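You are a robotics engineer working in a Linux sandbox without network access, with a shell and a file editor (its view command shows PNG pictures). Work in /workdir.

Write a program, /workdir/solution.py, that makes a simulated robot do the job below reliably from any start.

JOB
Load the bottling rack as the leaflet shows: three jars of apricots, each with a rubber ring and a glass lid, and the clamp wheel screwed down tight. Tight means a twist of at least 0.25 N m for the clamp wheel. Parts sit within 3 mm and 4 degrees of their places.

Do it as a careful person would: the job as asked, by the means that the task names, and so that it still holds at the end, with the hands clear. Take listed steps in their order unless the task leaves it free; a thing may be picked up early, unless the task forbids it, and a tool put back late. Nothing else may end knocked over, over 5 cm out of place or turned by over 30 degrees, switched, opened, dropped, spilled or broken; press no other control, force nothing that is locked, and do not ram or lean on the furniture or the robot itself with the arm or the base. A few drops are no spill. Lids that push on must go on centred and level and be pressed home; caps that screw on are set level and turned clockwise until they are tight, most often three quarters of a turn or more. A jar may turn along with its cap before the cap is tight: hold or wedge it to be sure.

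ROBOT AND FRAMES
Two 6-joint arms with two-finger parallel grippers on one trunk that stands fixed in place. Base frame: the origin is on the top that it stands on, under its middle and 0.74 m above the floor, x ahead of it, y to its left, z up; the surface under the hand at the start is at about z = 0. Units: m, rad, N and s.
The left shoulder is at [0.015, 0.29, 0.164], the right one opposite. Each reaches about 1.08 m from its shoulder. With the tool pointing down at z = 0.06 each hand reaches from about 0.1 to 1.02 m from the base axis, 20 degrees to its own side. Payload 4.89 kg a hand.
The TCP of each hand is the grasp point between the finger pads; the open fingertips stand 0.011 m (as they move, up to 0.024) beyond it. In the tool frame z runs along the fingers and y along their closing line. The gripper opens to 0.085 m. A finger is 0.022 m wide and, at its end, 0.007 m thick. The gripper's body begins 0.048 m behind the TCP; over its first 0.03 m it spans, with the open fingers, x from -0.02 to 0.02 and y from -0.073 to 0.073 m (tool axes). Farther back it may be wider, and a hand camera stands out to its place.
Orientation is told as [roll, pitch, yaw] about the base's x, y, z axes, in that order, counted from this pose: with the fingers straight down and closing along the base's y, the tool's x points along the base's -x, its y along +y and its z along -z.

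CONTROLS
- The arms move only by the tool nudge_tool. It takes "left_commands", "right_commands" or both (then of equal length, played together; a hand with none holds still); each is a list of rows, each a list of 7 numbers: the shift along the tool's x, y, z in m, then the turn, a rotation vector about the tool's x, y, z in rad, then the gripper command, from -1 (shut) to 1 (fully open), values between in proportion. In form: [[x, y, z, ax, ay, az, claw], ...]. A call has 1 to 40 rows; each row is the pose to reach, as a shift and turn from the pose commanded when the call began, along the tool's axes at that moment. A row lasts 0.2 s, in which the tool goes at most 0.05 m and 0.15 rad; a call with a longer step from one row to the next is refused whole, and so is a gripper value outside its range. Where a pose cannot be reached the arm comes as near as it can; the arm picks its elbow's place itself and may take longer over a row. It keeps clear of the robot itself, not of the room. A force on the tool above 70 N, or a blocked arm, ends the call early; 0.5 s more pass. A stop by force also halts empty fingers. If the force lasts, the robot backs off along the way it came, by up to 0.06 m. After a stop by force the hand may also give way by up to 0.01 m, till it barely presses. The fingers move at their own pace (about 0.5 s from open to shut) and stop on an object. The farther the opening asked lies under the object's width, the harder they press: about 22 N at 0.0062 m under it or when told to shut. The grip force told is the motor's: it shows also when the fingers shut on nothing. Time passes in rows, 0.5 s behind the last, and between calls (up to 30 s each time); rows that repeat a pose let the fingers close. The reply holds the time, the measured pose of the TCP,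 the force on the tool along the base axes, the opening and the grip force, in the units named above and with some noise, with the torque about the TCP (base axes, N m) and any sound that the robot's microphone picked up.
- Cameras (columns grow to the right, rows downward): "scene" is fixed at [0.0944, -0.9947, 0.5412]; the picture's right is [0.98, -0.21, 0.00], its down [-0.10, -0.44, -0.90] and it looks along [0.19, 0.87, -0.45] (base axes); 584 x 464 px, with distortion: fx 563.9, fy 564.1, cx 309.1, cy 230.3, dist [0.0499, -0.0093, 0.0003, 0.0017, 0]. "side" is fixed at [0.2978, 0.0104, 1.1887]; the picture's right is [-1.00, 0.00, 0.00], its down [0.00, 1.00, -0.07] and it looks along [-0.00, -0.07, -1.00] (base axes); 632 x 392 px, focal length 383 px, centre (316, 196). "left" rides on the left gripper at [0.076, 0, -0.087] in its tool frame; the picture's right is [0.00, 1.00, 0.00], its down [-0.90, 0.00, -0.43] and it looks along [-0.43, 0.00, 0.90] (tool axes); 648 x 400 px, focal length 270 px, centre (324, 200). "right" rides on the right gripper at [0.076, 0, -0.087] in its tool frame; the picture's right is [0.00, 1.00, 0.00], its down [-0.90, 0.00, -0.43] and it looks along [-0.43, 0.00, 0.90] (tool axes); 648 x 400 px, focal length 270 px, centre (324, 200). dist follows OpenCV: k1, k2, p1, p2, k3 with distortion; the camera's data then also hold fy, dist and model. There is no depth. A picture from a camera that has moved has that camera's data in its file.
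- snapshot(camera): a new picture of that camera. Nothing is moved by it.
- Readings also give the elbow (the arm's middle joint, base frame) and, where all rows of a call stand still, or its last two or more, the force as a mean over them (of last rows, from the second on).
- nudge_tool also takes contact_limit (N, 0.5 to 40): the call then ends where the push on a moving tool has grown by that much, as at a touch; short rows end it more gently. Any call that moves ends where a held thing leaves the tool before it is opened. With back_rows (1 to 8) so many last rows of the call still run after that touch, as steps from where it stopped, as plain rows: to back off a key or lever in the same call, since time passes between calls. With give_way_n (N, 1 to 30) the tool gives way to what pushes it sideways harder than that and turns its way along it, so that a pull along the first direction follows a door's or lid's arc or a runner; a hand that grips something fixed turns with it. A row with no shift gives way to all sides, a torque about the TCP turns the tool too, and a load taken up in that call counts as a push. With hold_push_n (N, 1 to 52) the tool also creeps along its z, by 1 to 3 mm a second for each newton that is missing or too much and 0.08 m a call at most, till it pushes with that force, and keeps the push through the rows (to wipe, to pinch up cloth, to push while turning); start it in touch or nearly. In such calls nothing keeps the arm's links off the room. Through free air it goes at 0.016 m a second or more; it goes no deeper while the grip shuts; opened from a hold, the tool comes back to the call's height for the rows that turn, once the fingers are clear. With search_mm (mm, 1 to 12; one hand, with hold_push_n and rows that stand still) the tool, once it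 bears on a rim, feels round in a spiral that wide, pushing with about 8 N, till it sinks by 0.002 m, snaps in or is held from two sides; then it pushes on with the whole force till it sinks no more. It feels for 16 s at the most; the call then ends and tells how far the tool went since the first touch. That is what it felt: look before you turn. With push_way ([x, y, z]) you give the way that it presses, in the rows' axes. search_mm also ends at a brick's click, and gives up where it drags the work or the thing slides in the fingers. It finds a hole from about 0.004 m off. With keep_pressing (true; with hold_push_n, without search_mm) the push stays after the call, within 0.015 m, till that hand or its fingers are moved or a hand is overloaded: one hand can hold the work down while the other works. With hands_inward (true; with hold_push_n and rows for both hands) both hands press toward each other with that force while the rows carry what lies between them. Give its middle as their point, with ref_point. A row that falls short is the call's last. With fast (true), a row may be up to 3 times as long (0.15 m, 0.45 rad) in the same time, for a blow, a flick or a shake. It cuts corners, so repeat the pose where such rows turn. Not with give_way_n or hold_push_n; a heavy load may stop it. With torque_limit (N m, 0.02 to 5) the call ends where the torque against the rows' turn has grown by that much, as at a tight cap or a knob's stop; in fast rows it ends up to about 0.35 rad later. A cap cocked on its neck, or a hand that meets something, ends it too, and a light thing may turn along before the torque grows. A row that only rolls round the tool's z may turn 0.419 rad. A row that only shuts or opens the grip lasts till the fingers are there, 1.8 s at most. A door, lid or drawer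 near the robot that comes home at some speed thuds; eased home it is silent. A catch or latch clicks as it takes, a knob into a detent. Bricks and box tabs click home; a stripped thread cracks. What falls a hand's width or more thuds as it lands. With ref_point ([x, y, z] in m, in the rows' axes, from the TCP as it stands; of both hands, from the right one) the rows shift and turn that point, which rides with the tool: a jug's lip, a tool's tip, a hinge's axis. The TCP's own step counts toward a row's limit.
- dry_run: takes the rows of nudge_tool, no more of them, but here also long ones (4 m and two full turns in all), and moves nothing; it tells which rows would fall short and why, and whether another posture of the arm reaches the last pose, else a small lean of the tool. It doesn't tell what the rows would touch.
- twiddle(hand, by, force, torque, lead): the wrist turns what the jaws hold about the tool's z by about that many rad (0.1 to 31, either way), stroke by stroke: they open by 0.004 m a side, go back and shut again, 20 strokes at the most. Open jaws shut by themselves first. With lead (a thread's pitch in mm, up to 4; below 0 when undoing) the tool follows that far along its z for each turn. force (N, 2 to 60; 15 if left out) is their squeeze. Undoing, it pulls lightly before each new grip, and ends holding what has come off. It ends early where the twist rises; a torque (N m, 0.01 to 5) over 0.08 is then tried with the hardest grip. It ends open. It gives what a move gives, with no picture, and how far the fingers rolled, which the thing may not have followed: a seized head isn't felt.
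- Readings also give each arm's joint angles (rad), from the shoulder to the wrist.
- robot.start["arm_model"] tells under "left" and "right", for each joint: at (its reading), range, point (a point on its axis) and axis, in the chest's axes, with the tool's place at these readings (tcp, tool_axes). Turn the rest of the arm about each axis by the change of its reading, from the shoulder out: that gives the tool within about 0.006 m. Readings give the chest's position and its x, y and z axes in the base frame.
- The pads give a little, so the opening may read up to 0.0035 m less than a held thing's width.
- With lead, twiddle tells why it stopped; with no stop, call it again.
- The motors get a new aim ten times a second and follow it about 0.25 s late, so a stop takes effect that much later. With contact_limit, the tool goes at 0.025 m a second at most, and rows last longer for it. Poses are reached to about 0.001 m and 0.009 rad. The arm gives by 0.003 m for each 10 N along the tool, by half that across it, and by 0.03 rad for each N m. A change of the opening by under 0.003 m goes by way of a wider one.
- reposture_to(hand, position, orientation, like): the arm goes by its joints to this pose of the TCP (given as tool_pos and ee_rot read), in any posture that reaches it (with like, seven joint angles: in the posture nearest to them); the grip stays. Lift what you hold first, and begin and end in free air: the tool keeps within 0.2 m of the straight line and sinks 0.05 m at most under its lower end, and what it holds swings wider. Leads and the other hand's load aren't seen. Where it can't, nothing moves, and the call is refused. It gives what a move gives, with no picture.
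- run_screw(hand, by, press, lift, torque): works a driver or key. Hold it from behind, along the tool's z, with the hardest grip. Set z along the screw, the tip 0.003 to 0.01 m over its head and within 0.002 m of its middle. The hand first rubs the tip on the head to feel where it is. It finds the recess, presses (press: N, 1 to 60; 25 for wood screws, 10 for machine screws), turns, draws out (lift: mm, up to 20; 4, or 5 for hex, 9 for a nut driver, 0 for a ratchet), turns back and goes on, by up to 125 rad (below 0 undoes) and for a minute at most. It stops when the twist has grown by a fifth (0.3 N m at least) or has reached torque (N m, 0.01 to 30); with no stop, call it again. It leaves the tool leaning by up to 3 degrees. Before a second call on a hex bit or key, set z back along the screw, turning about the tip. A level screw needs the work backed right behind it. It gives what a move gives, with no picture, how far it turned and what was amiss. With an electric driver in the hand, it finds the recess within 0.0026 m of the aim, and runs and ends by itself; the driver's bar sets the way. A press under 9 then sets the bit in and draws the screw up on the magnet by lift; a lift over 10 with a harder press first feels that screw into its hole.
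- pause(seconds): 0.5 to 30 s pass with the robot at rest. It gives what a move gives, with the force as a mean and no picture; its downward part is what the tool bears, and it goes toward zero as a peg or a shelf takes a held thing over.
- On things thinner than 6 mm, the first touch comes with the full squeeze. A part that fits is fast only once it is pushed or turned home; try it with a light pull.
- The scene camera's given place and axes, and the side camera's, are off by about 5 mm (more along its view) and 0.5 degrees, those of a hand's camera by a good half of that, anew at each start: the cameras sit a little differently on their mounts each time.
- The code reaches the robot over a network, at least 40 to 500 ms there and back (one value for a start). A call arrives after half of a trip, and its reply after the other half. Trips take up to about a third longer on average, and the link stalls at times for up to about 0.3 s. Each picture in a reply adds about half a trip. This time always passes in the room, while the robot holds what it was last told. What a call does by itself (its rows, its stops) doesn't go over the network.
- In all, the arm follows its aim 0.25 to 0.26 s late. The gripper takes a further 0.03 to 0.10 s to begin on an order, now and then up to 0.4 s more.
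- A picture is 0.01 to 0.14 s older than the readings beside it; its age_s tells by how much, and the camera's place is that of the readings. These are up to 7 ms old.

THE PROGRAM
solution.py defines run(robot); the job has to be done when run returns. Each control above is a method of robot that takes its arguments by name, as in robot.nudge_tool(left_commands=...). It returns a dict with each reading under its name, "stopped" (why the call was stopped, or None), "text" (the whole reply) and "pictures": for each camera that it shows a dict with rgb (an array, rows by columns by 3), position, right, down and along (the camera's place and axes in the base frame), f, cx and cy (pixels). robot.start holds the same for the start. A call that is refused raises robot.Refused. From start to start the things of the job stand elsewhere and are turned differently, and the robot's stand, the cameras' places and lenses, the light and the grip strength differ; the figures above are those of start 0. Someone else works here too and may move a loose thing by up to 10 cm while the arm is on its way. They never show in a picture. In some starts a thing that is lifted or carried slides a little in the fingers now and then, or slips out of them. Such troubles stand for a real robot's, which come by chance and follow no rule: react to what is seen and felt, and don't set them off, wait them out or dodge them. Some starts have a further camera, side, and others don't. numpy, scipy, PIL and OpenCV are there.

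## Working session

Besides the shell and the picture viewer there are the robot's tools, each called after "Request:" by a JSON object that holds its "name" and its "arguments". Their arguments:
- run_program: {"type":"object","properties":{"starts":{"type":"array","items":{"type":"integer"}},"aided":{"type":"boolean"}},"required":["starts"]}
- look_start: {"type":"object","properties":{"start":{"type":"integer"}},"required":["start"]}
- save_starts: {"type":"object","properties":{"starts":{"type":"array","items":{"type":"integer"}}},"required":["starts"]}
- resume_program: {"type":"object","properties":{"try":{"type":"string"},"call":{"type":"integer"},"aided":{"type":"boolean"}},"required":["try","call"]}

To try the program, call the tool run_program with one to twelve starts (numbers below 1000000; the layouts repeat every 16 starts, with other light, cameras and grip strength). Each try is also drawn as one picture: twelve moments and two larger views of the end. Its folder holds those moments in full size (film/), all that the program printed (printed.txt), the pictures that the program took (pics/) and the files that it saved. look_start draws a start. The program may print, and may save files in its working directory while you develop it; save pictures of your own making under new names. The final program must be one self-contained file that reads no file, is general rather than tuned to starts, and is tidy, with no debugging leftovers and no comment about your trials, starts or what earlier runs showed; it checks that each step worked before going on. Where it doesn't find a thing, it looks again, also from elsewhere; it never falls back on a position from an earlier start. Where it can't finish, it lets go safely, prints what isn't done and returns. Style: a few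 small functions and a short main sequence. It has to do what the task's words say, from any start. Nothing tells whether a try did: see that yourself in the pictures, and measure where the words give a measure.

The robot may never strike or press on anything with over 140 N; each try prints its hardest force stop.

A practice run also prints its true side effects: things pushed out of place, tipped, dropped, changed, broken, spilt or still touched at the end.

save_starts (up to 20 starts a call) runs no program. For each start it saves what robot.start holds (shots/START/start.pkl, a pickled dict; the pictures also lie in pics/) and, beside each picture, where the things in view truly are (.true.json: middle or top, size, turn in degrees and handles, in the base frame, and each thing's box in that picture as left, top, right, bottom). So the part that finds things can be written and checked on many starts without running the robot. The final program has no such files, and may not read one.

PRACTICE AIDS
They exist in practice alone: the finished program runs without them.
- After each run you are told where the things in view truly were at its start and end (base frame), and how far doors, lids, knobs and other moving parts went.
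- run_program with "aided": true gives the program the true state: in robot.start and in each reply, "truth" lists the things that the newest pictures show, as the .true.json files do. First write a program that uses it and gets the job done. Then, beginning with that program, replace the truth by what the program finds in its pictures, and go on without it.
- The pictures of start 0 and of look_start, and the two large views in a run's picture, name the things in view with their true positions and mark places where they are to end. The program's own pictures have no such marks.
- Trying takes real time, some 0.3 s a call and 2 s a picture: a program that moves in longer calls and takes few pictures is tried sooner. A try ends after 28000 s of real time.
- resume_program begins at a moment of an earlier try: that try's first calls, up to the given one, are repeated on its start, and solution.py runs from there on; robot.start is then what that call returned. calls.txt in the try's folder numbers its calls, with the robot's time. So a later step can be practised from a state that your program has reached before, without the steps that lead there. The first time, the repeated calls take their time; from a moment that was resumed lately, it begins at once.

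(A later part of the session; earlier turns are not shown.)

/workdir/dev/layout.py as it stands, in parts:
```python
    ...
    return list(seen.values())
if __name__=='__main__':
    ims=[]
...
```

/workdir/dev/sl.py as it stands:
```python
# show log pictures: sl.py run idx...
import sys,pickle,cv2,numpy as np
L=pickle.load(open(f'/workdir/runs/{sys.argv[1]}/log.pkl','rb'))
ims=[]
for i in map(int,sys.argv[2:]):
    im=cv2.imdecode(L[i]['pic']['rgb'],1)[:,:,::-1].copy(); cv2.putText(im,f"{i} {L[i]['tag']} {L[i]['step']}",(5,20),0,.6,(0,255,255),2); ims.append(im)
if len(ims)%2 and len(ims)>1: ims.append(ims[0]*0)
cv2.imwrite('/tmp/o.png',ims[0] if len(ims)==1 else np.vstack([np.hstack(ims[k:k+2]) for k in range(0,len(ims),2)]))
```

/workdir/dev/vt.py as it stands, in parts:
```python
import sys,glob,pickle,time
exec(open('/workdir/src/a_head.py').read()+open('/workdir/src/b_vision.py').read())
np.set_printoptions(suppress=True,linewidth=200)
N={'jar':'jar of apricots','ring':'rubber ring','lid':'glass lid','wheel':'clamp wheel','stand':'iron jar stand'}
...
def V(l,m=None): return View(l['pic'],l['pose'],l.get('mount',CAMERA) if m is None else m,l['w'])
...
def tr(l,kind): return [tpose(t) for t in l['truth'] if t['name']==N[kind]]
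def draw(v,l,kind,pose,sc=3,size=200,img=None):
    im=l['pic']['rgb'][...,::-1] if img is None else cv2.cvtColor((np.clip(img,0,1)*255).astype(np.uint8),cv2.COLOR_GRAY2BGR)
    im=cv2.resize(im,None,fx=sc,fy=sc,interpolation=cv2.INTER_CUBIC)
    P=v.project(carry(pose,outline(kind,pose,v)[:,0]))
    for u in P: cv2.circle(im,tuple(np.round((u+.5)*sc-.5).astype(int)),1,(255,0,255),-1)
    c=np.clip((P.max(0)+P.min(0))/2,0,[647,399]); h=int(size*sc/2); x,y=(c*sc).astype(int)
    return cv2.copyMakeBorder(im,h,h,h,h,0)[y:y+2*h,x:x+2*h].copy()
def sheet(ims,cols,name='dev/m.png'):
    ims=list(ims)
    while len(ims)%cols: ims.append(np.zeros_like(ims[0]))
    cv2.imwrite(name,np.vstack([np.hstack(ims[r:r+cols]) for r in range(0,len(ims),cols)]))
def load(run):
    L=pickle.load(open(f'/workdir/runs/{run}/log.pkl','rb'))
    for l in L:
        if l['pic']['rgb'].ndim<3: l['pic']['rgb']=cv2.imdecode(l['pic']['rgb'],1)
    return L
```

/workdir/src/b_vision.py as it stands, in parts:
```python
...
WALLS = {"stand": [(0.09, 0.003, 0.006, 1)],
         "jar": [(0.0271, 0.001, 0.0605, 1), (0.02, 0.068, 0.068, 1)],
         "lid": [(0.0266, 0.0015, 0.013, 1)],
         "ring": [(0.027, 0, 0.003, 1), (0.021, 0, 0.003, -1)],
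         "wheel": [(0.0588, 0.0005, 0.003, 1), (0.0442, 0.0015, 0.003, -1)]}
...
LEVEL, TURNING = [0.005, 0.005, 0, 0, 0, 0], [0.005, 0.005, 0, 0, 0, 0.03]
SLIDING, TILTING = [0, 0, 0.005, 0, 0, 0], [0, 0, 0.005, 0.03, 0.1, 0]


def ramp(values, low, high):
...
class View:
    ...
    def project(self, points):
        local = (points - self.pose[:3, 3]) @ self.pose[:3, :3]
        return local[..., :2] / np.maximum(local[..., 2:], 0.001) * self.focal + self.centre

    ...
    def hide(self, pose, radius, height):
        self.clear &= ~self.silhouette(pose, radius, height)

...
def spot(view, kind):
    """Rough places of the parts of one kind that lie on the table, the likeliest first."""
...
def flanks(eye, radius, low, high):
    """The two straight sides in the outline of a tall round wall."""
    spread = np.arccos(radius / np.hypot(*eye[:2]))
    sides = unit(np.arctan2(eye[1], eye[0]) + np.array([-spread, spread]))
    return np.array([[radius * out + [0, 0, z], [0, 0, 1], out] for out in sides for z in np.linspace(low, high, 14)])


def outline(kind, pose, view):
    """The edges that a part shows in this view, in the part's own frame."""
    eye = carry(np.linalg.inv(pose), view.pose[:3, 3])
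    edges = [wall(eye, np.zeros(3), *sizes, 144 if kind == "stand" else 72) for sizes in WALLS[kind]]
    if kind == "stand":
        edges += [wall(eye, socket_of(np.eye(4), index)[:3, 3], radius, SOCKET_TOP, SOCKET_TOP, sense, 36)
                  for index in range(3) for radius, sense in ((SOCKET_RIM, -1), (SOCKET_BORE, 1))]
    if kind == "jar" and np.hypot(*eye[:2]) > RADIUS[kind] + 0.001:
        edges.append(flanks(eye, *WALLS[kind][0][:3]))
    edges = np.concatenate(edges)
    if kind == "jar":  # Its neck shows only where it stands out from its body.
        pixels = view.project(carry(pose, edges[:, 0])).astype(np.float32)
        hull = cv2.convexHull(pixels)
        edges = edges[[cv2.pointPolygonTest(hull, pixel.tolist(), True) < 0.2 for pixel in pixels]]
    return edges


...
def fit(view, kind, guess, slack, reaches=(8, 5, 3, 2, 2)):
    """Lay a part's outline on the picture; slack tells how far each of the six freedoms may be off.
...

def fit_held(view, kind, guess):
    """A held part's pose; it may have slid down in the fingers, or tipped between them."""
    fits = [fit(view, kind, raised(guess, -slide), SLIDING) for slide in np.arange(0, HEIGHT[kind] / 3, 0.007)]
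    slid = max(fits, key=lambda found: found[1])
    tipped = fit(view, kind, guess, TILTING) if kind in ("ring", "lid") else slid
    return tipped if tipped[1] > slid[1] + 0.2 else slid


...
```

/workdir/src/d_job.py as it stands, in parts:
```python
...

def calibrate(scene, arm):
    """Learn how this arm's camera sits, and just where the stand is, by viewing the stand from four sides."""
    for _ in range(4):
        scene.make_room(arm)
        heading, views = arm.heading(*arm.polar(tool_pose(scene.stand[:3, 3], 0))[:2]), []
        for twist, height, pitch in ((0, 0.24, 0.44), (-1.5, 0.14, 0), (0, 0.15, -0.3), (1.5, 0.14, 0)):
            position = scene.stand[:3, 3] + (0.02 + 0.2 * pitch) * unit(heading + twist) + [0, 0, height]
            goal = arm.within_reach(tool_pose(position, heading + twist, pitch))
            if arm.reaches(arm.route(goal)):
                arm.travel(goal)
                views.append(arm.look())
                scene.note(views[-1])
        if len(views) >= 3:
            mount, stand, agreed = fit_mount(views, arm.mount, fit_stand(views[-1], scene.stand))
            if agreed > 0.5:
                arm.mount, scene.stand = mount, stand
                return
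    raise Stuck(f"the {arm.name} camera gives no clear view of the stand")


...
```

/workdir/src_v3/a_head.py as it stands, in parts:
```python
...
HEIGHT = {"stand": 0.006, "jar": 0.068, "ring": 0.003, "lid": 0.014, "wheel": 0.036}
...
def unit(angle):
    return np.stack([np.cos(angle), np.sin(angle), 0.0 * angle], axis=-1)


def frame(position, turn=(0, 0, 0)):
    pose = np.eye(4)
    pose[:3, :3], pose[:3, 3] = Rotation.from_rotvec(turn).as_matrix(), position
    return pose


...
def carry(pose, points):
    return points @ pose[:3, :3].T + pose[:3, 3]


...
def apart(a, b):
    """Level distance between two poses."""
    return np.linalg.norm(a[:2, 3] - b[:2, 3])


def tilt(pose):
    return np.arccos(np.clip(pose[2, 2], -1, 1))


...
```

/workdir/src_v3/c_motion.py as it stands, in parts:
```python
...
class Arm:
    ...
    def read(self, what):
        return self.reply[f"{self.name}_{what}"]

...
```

```bash
cd /workdir; cat > /tmp/a.py <<'E'
exec(open('/workdir/dev/vt.py').read())
import os
for run in sorted(os.path.basename(d) for d in glob.glob('runs/020_*')):
    L=load(run); out=[]
    for i,l in enumerate(L):
        for t in l['truth'] or []:
            if t['name']==N['jar'] and t['tilt']>5:
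                v=V(l); px=v.project(np.array(t['centre']))
                if 20<px[0]<628 and 20<px[1]<380:
                    S=spot(v,'jar'); d=min([np.linalg.norm(s[:2,3]-t['centre'][:2]) for s in S]+[1])
                    out.append(f"{i}{l['tag'][0]}:{d*1000:.0f}"); last=t
    print(run,' '.join(out))
print(last)
E
python /tmp/a.py; grep -E 'pick jar' runs/020_start42/trace.txt | tail -4 | cut -c1-140
```

```text
020_start42 12m:6 13p:3 14p:3 15p:3 16p:3 17p:3 18p:4 19p:3 20p:3 21p:3
020_start43 14m:5 15p:318 17p:1000 18p:5 19p:5 20p:5 21p:5 22p:5 23p:5 24p:5 25p:5 26p:5 27p:5
020_start44 18m:5 23p:196 24p:7 25p:7 26p:7 27p:7 28p:7 29p:7 30p:7 31p:7 32p:7 33p:7
020_start45 18m:306 21p:5 22s:5 23p:133 24s:5 25p:133
020_start46 12m:4 13p:5 14p:5 15p:5 16p:5 17p:5 18p:5 19p:5 20p:5 21p:5
020_start47 29m:3 30p:1000 32s:5 33p:1000 34p:1000 35p:1000 37s:4 38p:1000 39p:2 40p:1000
020_start48 13m:6 16p:215 17p:11 19m:2 20p:4 21p:4 22p:4 23p:8 24p:4 25p:4 26p:4 27p:4 28p:4 29p:4 30p:8 31p:4 32p:4
020_start49 12m:2 13p:2 15p:1000 16p:4 18m:188 18m:3 19p:2 19p:4 20p:3 20p:5 21p:3 21p:5 22p:2 22p:5 23p:3 23p:5 24p:3 24p:5 25p:2 25p:5 26p:2 26p:5 27p:2 27p:5
{'name': 'jar of apricots', 'centre': [0.293, 0.112, 0.027], 'size': [0.054, 0.054, 0.068], 'yaw': -156.0, 'tilt': 90, 'foot_top_z': [-0.003, 0.057]}
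  146   [18] pick jar q 0.19 at 263.3 87.6 0.0 d 3.5 0.1 0.0 tilt 0.0 | err 4.3 0.6 4.0 ttilt 96
  150   [19] pick jar q 0.19 at 263.1 87.8 0.0 d 3.6 0.0 0.0 tilt 0.0 | err 4.1 0.8 4.0 ttilt 96
  154   [20] pick jar q 0.23 at 262.5 85.1 0.0 d 0.8 -1.0 0.0 tilt 0.0 | err 3.5 -1.9 4.0 ttilt 96
  158   [21] pick jar q 0.21 at 262.2 84.2 0.0 d 0.3 -1.0 0.0 tilt 0.0 | err 3.2 -2.8 4.0 ttilt 96
```

```bash
cd /workdir; cat > /tmp/a.py <<'E'
exec(open('/workdir/dev/vt.py').read())
ims=[]
for run,i in (('020_start42',14),('020_start43',19),('020_start44',25),('020_start46',14),('020_start47',33),('020_start48',21),('020_start49',20),('020_start49',21)):
    l=load(run)[i]; v=V(l); t=[t for t in l['truth'] if t['name']==N['jar'] and t['tilt']>5]
    t=min(t,key=lambda t:np.linalg.norm(v.project(np.array(t['centre']))-[324,200]))
    x,y=v.project(np.array(t['centre'])).astype(int); im=cv2.copyMakeBorder(l['pic']['rgb'][...,::-1],90,90,90,90,0)[y:y+180,x:x+180]
    ims.append(cv2.resize(im,None,fx=2,fy=2,interpolation=cv2.INTER_CUBIC))
sheet(ims,4)
E
python /tmp/a.py
```

```text
(no output)
```

View /workdir/dev/m.png

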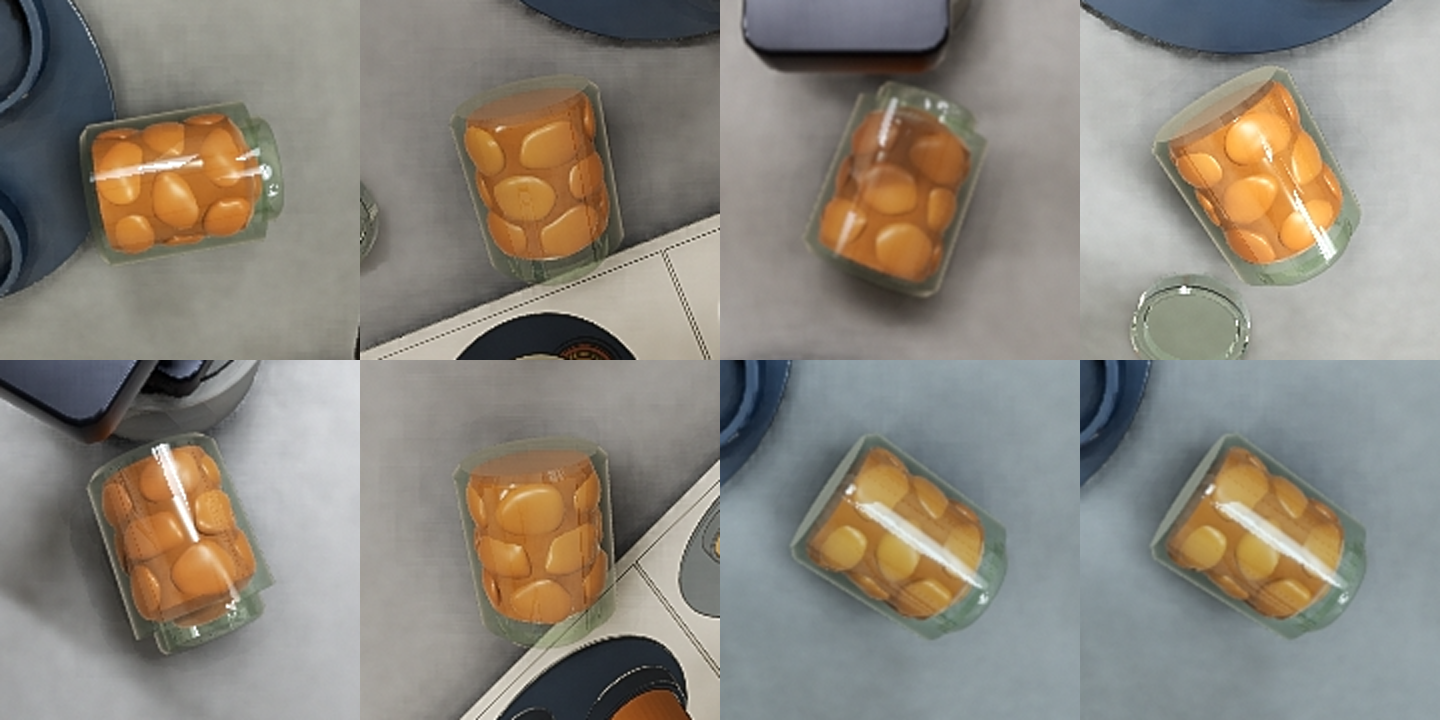

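```bash
cd /workdir; cat > /tmp/a.py <<'E'
import pickle,sys,numpy as np
for run,name in (('019_start33','rubber ring'),('019_start33','leaflet'),('019_start34','leaflet')):
    L=pickle.load(open(f'runs/{run}/log.pkl','rb')); seen=[]; print(run,name)
    for i,l in enumerate(L):
        for t in l['truth'] or []:
            if t['name']==name and all(np.linalg.norm(np.subtract(t['centre'],s))>.003 for s in seen):
                seen.append(t['centre']); print('  ',i,round(l['t']),l['step'],l['tag'],t['centre'],t['tilt'])
E
python /tmp/a.py
```

```text
019_start33 rubber ring
   0 15  survey [0.177, -0.185, 0.019] 0
   0 15  survey [0.201, -0.266, 0.019] 0
   0 15  survey [0.225, -0.348, 0.019] 0
   25 319 ring 0 mount [0.213, -0.175, 0.009] 15
   28 342 ring 0 place [0.505, -0.073, 0.122] 1
   29 373 ring 1 pick [0.462, -0.063, 0.068] 0
   31 412 ring 1 mount [-1.385, 0.346, -0.713] 90
019_start33 leaflet
   0 15  survey [0.641, 0.065, 0.133] 0
   95 962 lid 1 mount [0.649, 0.066, 0.133] 0
019_start34 leaflet
   0 15  survey [0.581, -0.009, 0.133] 0
   32 466 ring 1 pick [0.589, -0.006, 0.133] 0
   34 488 ring 1 pick [0.592, -0.005, 0.133] 0
```

```bash
cd /workdir; awk '$1>=425 && $1<=492' runs/019_start34/trace.txt | cut -c1-190; echo;  awk '$1>=940 && $1<=965' runs/019_start33/trace.txt | cut -c1-190; python dev/sl.py 019_start34 31 32 33 34
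```

```text
  427 pick held 0.6 -0.0 16.7 w 0.0534
  427 DROP ring 1 row 13/26 at 223.6 -106.3 169.7 -> ('341.0 35.0 68.0', 'tilt', 180, 'from stand', 52)
  439 place FAILED
  446 plan_pick left [ 0.76 -1.03  0.02  0.07  0.  ] at 446.3 -228.9 19.2
  452   move travel left at 443.7 -228.7 126.0 off -2.6 0.2 -1.0 F [-0.6, -1.2, 0.0] Tz -0.01 w 0.0851  
  452   [31] pick ring q 0.80 at 447.0 -228.0 0.0 d -0.1 0.8 0.0 tilt 0.0 | err 0.0 0.0 -0.5 ttilt 0
  461   move pick left at 447.0 -229.1 50.2 off -0.0 -1.1 31.0 F [0.3, 0.3, 0.3] Tz 0.03 w 0.07 the force on the tool changed by as much 
  466 pick FAILED
  466 plan_pick left [ 0.75 -1.03  0.02 -0.45  0.  ] at 446.3 -228.5 19.2
  472   [33] pick ring q 0.81 at 446.6 -227.9 0.0 d -0.6 -0.9 0.0 tilt 0.0 | err -0.4 0.1 -0.5 ttilt 0
  482   move pick left at 446.9 -228.3 40.2 off 0.3 -0.4 21.0 F [-0.2, 0.1, 0.4] Tz 0.0 w 0.0699 the force on the tool changed by as much 
  488 pick FAILED
  488 plan_pick left [ 0.75 -1.03  0.02  0.59  0.  ] at 447.5 -228.1 19.2

  940   [94] pick lid q 0.67 at 437.5 -253.3 0.0 d -0.6 1.6 0.0 tilt 0.0 | err 0.5 1.7 0.0 ttilt 0
  945 pick held 0.0 0.0 23.4 w 0.0536
  945 DROP lid 1 row 12/24 at 405.9 -96.4 168.8 -> ('462.0 -62.0 76.0', 'tilt', 0, 'from stand', 52)
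  955 place FAILED
  962 plan_pick right [ 0.53  0.52  0.02 -0.26  0.  ] at 522.0 -158.0 23.2
```

View /tmp/o.png

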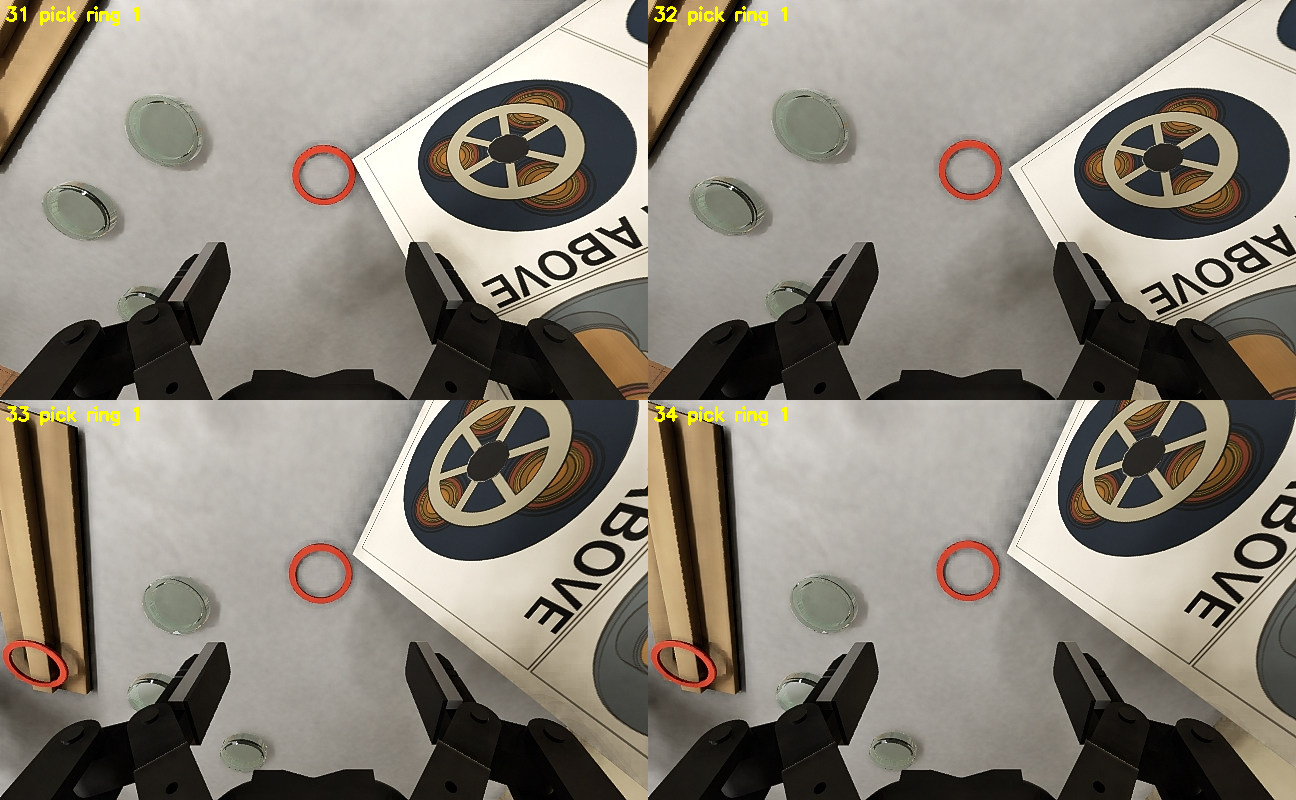

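```bash
cd /workdir; cp -r src src_v4; python - <<'E'
p='src/b_vision.py'; s=open(p).read()
s=s.replace('''"jar": [(0.0271, 0.001, 0.0605, 1), (0.02, 0.068, 0.068, 1)],''','''"jar": [(0.0271, 0.0605, 0.0605, 1), (0.0271, 0.001, 0.001, 1), (0.02, 0.068, 0.068, 1)],''')
s=s.replace('''edges.append(flanks(eye, *WALLS[kind][0][:3]))''','''edges.append(flanks(eye, 0.0271, 0.001, 0.0605))''')
s=s.replace('''SLIDING, TILTING = [0, 0, 0.005, 0, 0, 0], [0, 0, 0.005, 0.03, 0.1, 0]
''','''SLIDING, TILTING = [0, 0, 0.005, 0, 0, 0], [0, 0, 0.005, 0.03, 0.1, 0]
FALLEN = [0.005, 0.005, 0.005, 0.15, 0.15, 0]
''')
s=s.replace('''def fit_held(view''','''def fit_loose(view, kind, guess):
    """A loose part's pose; after a fall a jar may lie on its side, and a flat part may lean on something."""
    level = fit(view, kind, guess, LEVEL)
    if level[1] > 0.7:
        return level
    middle, (lean, ways) = frame([0, 0, HEIGHT[kind] / 2]), (np.pi / 2, 18) if kind == "jar" else (0.2, 6)
    leaning = [level[0] @ middle @ frame([0, 0, 0], lean * unit(way * 2 * np.pi / ways)) for way in range(ways)]
    fallen = max((fit(view, kind, pose @ np.linalg.inv(middle), FALLEN) for pose in leaning), key=lambda found: found[1])
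    return fallen if fallen[1] > level[1] + 0.2 else level


def fit_held(view''')
open(p,'w').write(s)
E
cat > dev/t15.py <<'E'
exec(open('/workdir/dev/vt.py').read())
import os
from multiprocessing import Pool
def work(run):
    L=load(run); out=[]; done=[]
    for i,l in enumerate(L):
        if l['tag']!='pick' or l['w']<.08 or not l['fits']: continue
        f=l['fits'][0]; kind=f['kind']; T=[t for t in l['truth'] if t['name']==N[kind]]
        if not T: continue
        t=min(T,key=lambda t:np.linalg.norm(t['centre'][:2]-f['guess'][:2,3]))
        key=(kind,tuple(t['centre']))
        if done.count(key)>=2: continue
        done.append(key)
        v=V(l); t0=time.time(); p,q=fit_loose(v,kind,f['guess']); dt=time.time()-t0
        c=carry(p,np.array([0,0,HEIGHT[kind]/2]))
        out.append(dict(run=run,i=i,kind=kind,tt=t['tilt'],q0=f['q'],q=q,tilt=np.degrees(tilt(p)),err=(c-t['centre'])*1000,z=t['centre'][2],dt=dt,im=draw(v,l,kind,p,2,120)))
    return out
if __name__=='__main__':
    runs=sorted(os.path.basename(d) for a in sys.argv[1:] for d in glob.glob(f'runs/{a}*'))
    R=sum(Pool(4).map(work,runs),[]); ims=[]
    odd=[r for r in R if 3<r['tt']<177 or r['tilt']>1 or r['q']<.5]
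    print(len(R),'fits; level ones min q',{k:round(min([r['q'] for r in R if r['kind']==k and not any(r is o for o in odd)]+[1]),2) for k in N})
    for n,r in enumerate(odd):
        print(n,r['run'][2:].replace('_start','/'),r['i'],r['kind'],'true',r['tt'],'z',r['z'],f"q {r['q0']:.2f}>{r['q']:.2f} tilt {r['tilt']:.0f} err",r['err'].round().astype(int),f"{r['dt']:.1f}s")
        cv2.putText(r['im'],str(n),(3,18),0,.6,(0,255,255),2); ims.append(r['im'])
    if ims: sheet(ims,7)
E
nproc; OMP_NUM_THREADS=1 python dev/t15.py 020
```

```text
2
42 fits; level ones min q {'jar': np.float64(0.56), 'ring': 1, 'lid': 1, 'wheel': 1, 'stand': 1}
0 0/42 13 jar true 96 z 0.03 q 0.32>0.75 tilt 98 err [ 1  3 -6] 2.5s
1 0/42 14 jar true 96 z 0.03 q 0.28>0.67 tilt 88 err [ 1  3 -6] 2.2s
2 0/43 18 jar true 90 z 0.027 q 0.28>0.86 tilt 96 err [ 2 -1 -3] 1.1s
3 0/43 19 jar true 90 z 0.027 q 0.32>0.85 tilt 97 err [ 2 -1 -3] 1.5s
4 0/44 24 jar true 90 z 0.027 q 0.28>0.53 tilt 105 err [ 2 -1 -1] 1.8s
5 0/44 25 jar true 90 z 0.027 q 0.22>0.59 tilt 72 err [  2  -3 -10] 2.0s
6 0/45 23 jar true 90 z 0.027 q 0.30>0.79 tilt 96 err [ 2  2 -2] 2.7s
7 0/45 25 jar true 90 z 0.027 q 0.24>0.86 tilt 96 err [ 2  2 -3] 2.1s
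8 0/46 13 jar true 90 z 0.027 q 0.20>0.81 tilt 94 err [ 1  1 -2] 2.0s
9 0/46 14 jar true 90 z 0.027 q 0.20>0.80 tilt 95 err [ 0  1 -3] 2.0s
10 0/47 30 jar true 90 z 0.027 q 0.24>0.75 tilt 94 err [ 0  0 -7] 2.1s
11 0/47 33 jar true 90 z 0.027 q 0.36>0.36 tilt 0 err [-4 -5  7] 1.8s
12 0/47 38 jar true 90 z 0.027 q 0.37>0.44 tilt 0 err [-3 -5  7] 0.9s
13 0/48 20 jar true 90 z 0.027 q 0.33>0.85 tilt 96 err [ 2 -2 -2] 2.0s
14 0/48 21 jar true 90 z 0.027 q 0.30>0.83 tilt 96 err [ 1 -2 -2] 1.7s
15 0/49 19 jar true 90 z 0.027 q 0.19>0.80 tilt 91 err [ 1  3 -5] 1.0s
16 0/49 20 jar true 90 z 0.027 q 0.21>0.77 tilt 92 err [ 1  4 -6] 1.2s
```

View /workdir/dev/m.png

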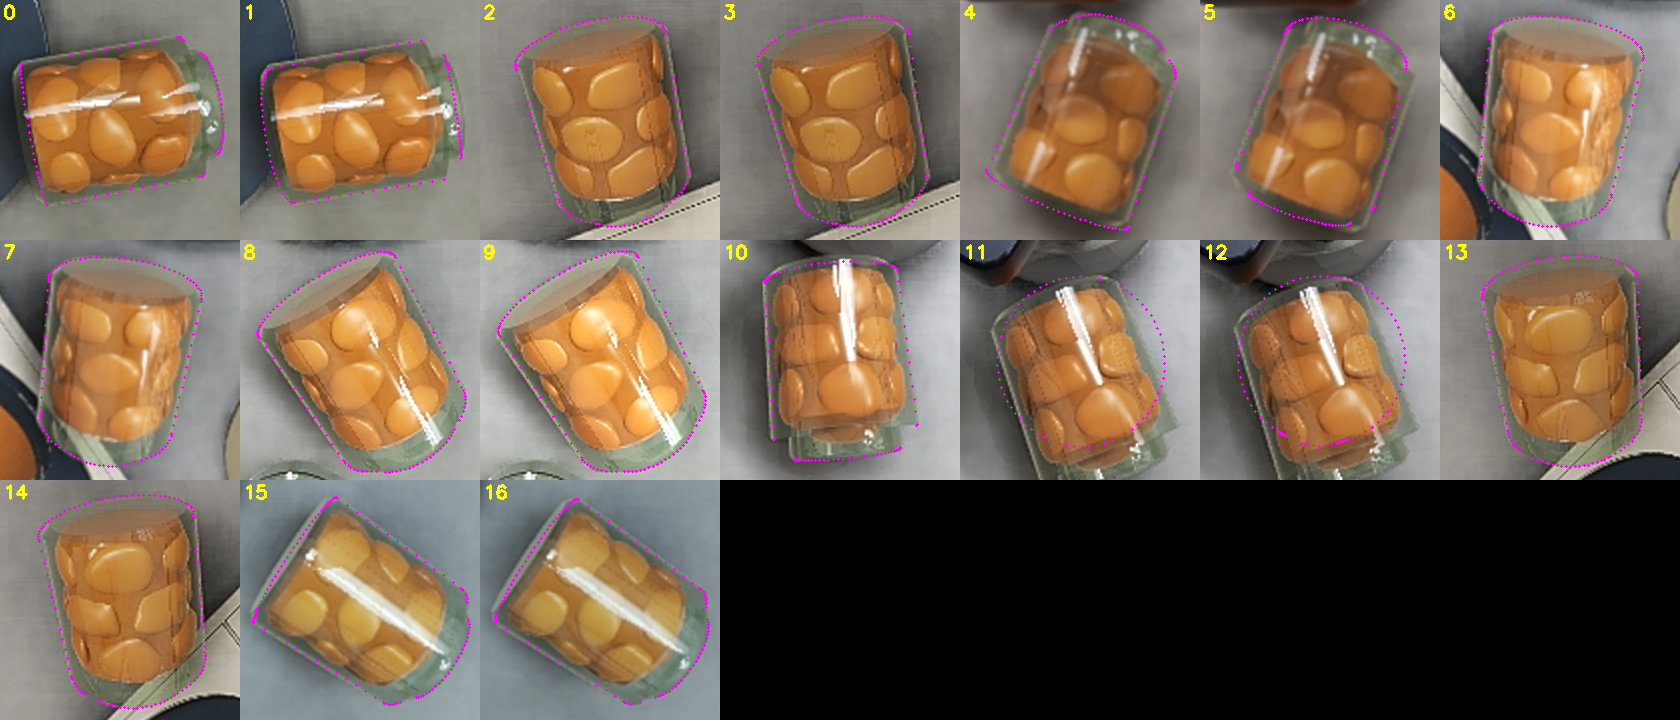

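```bash
cd /workdir; sed -i 's/leaning = \[level\[0\] @ middle/leaning = [guess @ middle/' src/b_vision.py; export OMP_NUM_THREADS=1; python dev/t15.py 020 | cut -c1-90 | awk 'NR==1 || $9!~/>0\.[789]/'; python dev/t15.py 018 019
```

```text
42 fits; level ones min q {'jar': np.float64(0.56), 'ring': 1, 'lid': 1, 'wheel': 1, 'stan
0 0/42 13 jar true 96 z 0.03 q 0.32>0.66 tilt 88 err [ 1  3 -6] 2.5s
1 0/42 14 jar true 96 z 0.03 q 0.28>0.70 tilt 89 err [ 1  3 -7] 2.2s
2 0/43 18 jar true 90 z 0.027 q 0.28>0.82 tilt 97 err [ 2 -1 -3] 2.9s
3 0/43 19 jar true 90 z 0.027 q 0.32>0.83 tilt 96 err [ 1 -1 -3] 1.8s
4 0/44 24 jar true 90 z 0.027 q 0.28>0.55 tilt 80 err [-2 -1 -2] 2.3s
5 0/44 25 jar true 90 z 0.027 q 0.22>0.62 tilt 89 err [ 2 -1  2] 1.9s
6 0/45 23 jar true 90 z 0.027 q 0.30>0.80 tilt 97 err [ 2  2 -2] 2.3s
7 0/45 25 jar true 90 z 0.027 q 0.24>0.85 tilt 96 err [ 2  2 -3] 2.3s
8 0/46 13 jar true 90 z 0.027 q 0.20>0.79 tilt 94 err [ 1  1 -2] 2.8s
9 0/46 14 jar true 90 z 0.027 q 0.20>0.81 tilt 95 err [ 0  2 -3] 1.6s
10 0/47 30 jar true 90 z 0.027 q 0.24>0.78 tilt 81 err [ 0  0 -7] 2.7s
11 0/47 33 jar true 90 z 0.027 q 0.36>0.75 tilt 77 err [ 0  0 -8] 1.1s
12 0/47 38 jar true 90 z 0.027 q 0.37>0.78 tilt 93 err [ 0  1 -8] 0.9s
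13 0/48 20 jar true 90 z 0.027 q 0.33>0.85 tilt 96 err [ 2 -2 -2] 2.9s
14 0/48 21 jar true 90 z 0.027 q 0.30>0.83 tilt 96 err [ 1 -2 -2] 1.4s
15 0/49 19 jar true 90 z 0.027 q 0.19>0.80 tilt 91 err [ 1  3 -5] 1.2s
16 0/49 20 jar true 90 z 0.027 q 0.21>0.78 tilt 92 err [ 1  4 -6] 1.4s
345 fits; level ones min q {'jar': np.float64(0.51), 'ring': np.float64(0.7), 'lid': np.float64(0.68), 'wheel': np.float64(0.78), 'stand': 1}
0 8/16 11 jar true 0 z 0.034 q 0.09>0.09 tilt 0 err [ 37 -36   0] 2.2s
1 8/16 33 lid true 0 z 0.007 q 0.67>0.97 tilt 9 err [ 2 -2 -2] 0.2s
2 8/16 39 lid true 0 z 0.007 q 0.65>0.86 tilt 12 err [ 2 -1 -1] 0.3s
3 8/18 33 lid true 0 z 0.007 q 0.67>0.90 tilt 50 err [ 0  0 -1] 0.2s
4 8/18 36 lid true 0 z 0.007 q 0.69>0.93 tilt 12 err [ 1 -1  0] 0.2s
5 8/19 22 jar true 0 z 0.04 q 0.09>0.29 tilt 72 err [ -81 -683    9] 2.6s
6 8/20 35 lid true 0 z 0.007 q 0.58>0.85 tilt 15 err [1 0 1] 0.5s
7 8/23 20 jar true 0 z 0.04 q 0.17>0.37 tilt 99 err [339  63   0] 2.4s
8 8/25 14 jar true 0 z 0.04 q 0.19>0.18 tilt 0 err [195 117  -6] 2.3s
9 8/26 16 jar true 0 z 0.034 q 0.47>0.47 tilt 0 err [-1  0  0] 3.1s
10 8/26 35 lid true 0 z 0.007 q 0.67>0.92 tilt 11 err [ 1 -2 -1] 0.6s
11 8/26 38 lid true 0 z 0.007 q 0.69>0.93 tilt 11 err [ 1 -2  1] 0.5s
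12 8/27 30 lid true 0 z 0.007 q 0.62>0.94 tilt 10 err [ 2 -1 -2] 0.6s
13 9/28 32 ring true 20 z 0.014 q 0.47>0.85 tilt 17 err [0 0 0] 0.7s
14 9/28 35 ring true 20 z 0.014 q 0.51>0.87 tilt 18 err [0 0 0] 0.8s
15 9/29 22 ring true 2 z 0.009 q 0.59>1.00 tilt 2 err [0 0 0] 0.5s
16 9/29 28 ring true 2 z 0.009 q 0.57>0.99 tilt 3 err [0 1 0] 0.5s
17 9/29 143 lid true 0 z 0.007 q 0.69>0.93 tilt 11 err [ 1 -1 -1] 0.5s
18 9/31 34 ring true 170 z 0.006 q 0.78>0.78 tilt 0 err [ 1 -1 -5] 0.0s
19 9/32 17 jar true 0 z 0.034 q 0.11>0.10 tilt 0 err [-56 -18   0] 2.6s
20 9/32 18 jar true 0 z 0.034 q 0.05>0.56 tilt 137 err [ 15 -10 -44] 2.5s
21 9/32 43 lid true 0 z 0.007 q 0.60>0.96 tilt 13 err [ 2 -1  0] 0.7s
22 9/32 49 lid true 0 z 0.007 q 0.65>0.99 tilt 12 err [ 2 -1 -1] 0.6s
23 9/32 55 lid true 0 z 0.007 q 0.56>0.93 tilt 13 err [ 2  0 -1] 0.5s
24 9/32 151 wheel true 180 z 0.018 q 0.20>0.81 tilt 2 err [ 0  1 34] 0.3s
25 9/32 153 wheel true 180 z 0.018 q 0.12>0.86 tilt 2 err [-1  1 34] 0.6s
26 9/33 32 ring true 15 z 0.009 q 0.48>0.79 tilt 16 err [0 0 0] 0.6s
27 9/33 33 ring true 15 z 0.009 q 0.54>0.88 tilt 15 err [0 0 0] 0.5s
28 9/33 209 lid true 0 z 0.007 q 0.69>0.99 tilt 9 err [ 1  2 -1] 0.3s
29 9/34 46 lid true 0 z 0.007 q 0.64>0.94 tilt 12 err [ 1 -2 -2] 0.5s
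30 9/34 151 lid true 0 z 0.007 q 0.57>0.94 tilt 12 err [ 2 -2 -2] 0.4s
31 9/37 25 ring true 20 z 0.016 q 0.44>0.85 tilt 17 err [1 0 1] 0.6s
32 9/37 28 ring true 20 z 0.016 q 0.48>0.85 tilt 17 err [0 0 1] 0.4s
33 9/37 105 lid true 0 z 0.007 q 0.67>0.96 tilt 12 err [ 1 -2 -1] 0.5s
34 9/37 116 lid true 0 z 0.007 q 0.64>0.94 tilt 11 err [ 1 -1 -1] 0.3s
35 9/37 130 lid true 0 z 0.007 q 0.65>0.97 tilt 11 err [ 0 -2 -1] 0.5s
36 9/37 141 lid true 0 z 0.007 q 0.65>0.97 tilt 11 err [ 1 -1 -1] 0.5s
37 9/37 152 lid true 0 z 0.007 q 0.68>0.96 tilt 12 err [ 1 -2 -1] 0.2s
38 9/37 174 lid true 0 z 0.007 q 0.65>0.96 tilt 12 err [ 1 -1 -1] 0.2s
39 9/38 19 jar true 0 z 0.034 q 0.49>0.49 tilt 0 err [ 1 -1  0] 2.1s
40 9/38 239 lid true 0 z 0.007 q 0.69>0.97 tilt 10 err [ 1 -2 -2] 0.5s
41 9/41 147 lid true 0 z 0.007 q 0.68>0.89 tilt 11 err [ 2 -1  0] 0.3s
```

View /workdir/dev/m.png

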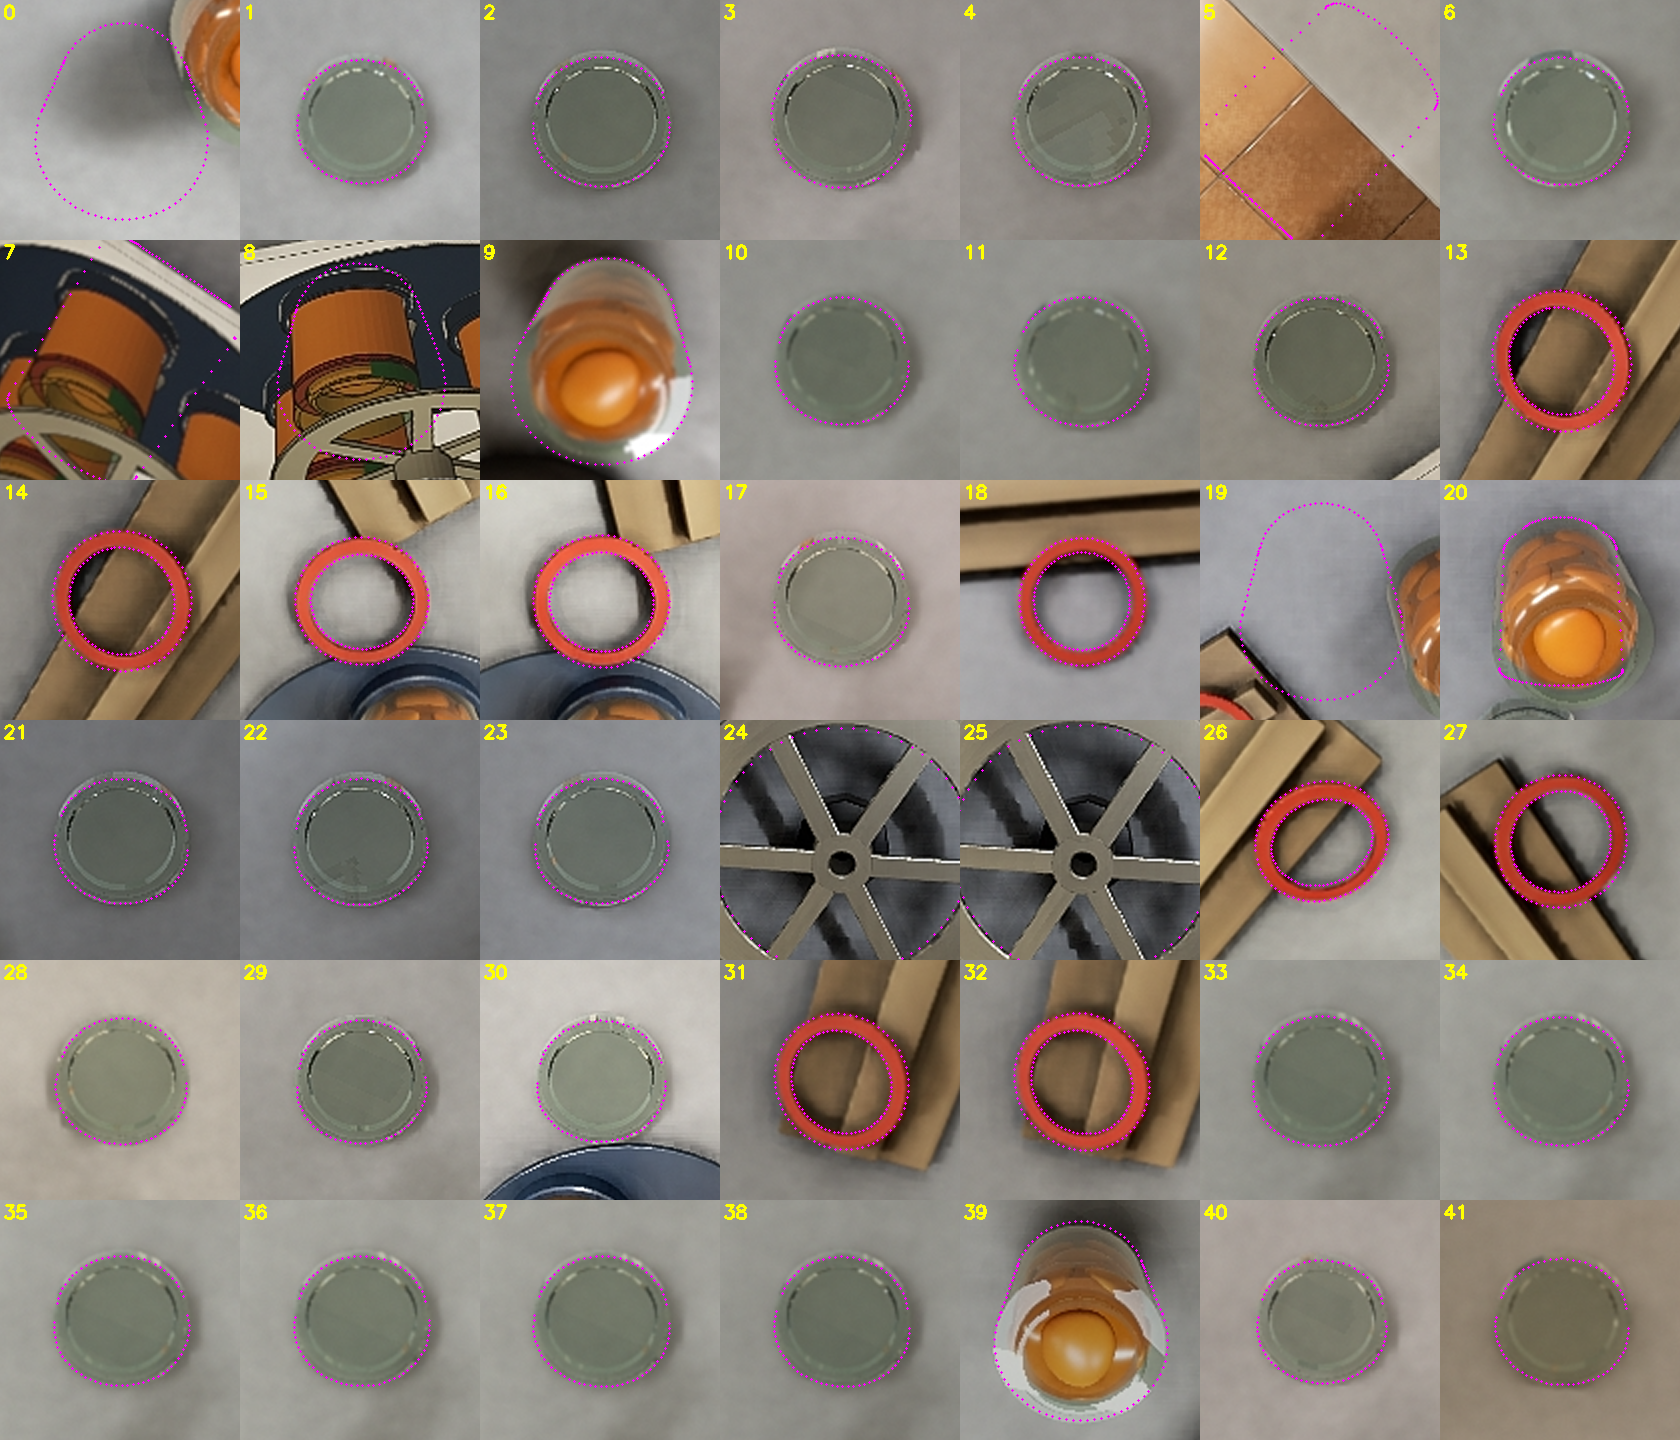

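```bash
cd /workdir; cat > dev/t16.py <<'E'
# phantom and missed spots over all logged empty-hand views
exec(open('/workdir/dev/vt.py').read())
import os
from multiprocessing import Pool
def work(run):
    L=load(run); out=[]; n=0
    for i,l in enumerate(L):
        if l['tag'] not in('survey','calibrate','mount','pick') or l['w']<.04 or (l['tag']=='pick' and l['pose'][2,3]<.1): continue
        v=V(l); st=tr(l,'stand')
        allT=[t for m in L[max(0,i-3):i+1] for t in m['truth']]
        for t in l['truth']:
            if t['name']==N['jar'] and t['centre'][2]>.038: v.hide(frame([*t['centre'][:2],0]),.031,.083)
        for kind in('jar','ring','lid','wheel'):
            T=[t['centre'] for t in allT if t['name']==N[kind]]
            for p in spot(v,kind):
                if not(p[0,3]<.68 and abs(p[1,3])<.83) or (st and apart(p,st[0])<.06): continue
                n+=1; d=min([np.linalg.norm(p[:2,3]-c[:2]) for c in T]+[9])
                if d>.03:
                    x,y=np.clip(v.project(p[:3,3]+[0,0,.02]),0,[647,399]).astype(int); im=cv2.copyMakeBorder(l['pic']['rgb'][...,::-1],100,100,100,100,0)[y:y+200,x:x+200].copy()
                    out.append((run,i,l['tag'],kind,(p[:2,3]*1000).round().astype(int).tolist(),im))
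    return n,out
if __name__=='__main__':
    runs=sorted(os.path.basename(d) for a in sys.argv[1:] for d in glob.glob(f'runs/{a}*'))
    R=Pool(2).map(work,runs); print('spots',sum(r[0] for r in R)); P=sum((r[1] for r in R),[])
    for k,p in enumerate(P[:48]): print(k,*p[:5]); cv2.putText(p[5],f'{k} {p[3]}',(3,18),0,.6,(0,255,255),2)
    print(len(P))
    if P: sheet([p[5] for p in P[:48]],8)
E
export OMP_NUM_THREADS=1; time python dev/t16.py 017 018
```

```text
spots 1832
0 017_start4 8 calibrate lid [372, -496]
1 018_start19 2 survey jar [236, -505]
2 018_start21 33 pick jar [-87, -179]
3 018_start22 4 calibrate lid [548, -310]
4 018_start22 4 calibrate lid [376, -320]
5 018_start23 6 calibrate jar [597, 71]
6 018_start23 39 pick jar [-76, -227]
7 018_start25 3 calibrate jar [522, 96]
8 018_start25 29 pick jar [-76, -243]
9
real	3m33.613s
user	5m58.201s
sys	0m25.033s
```

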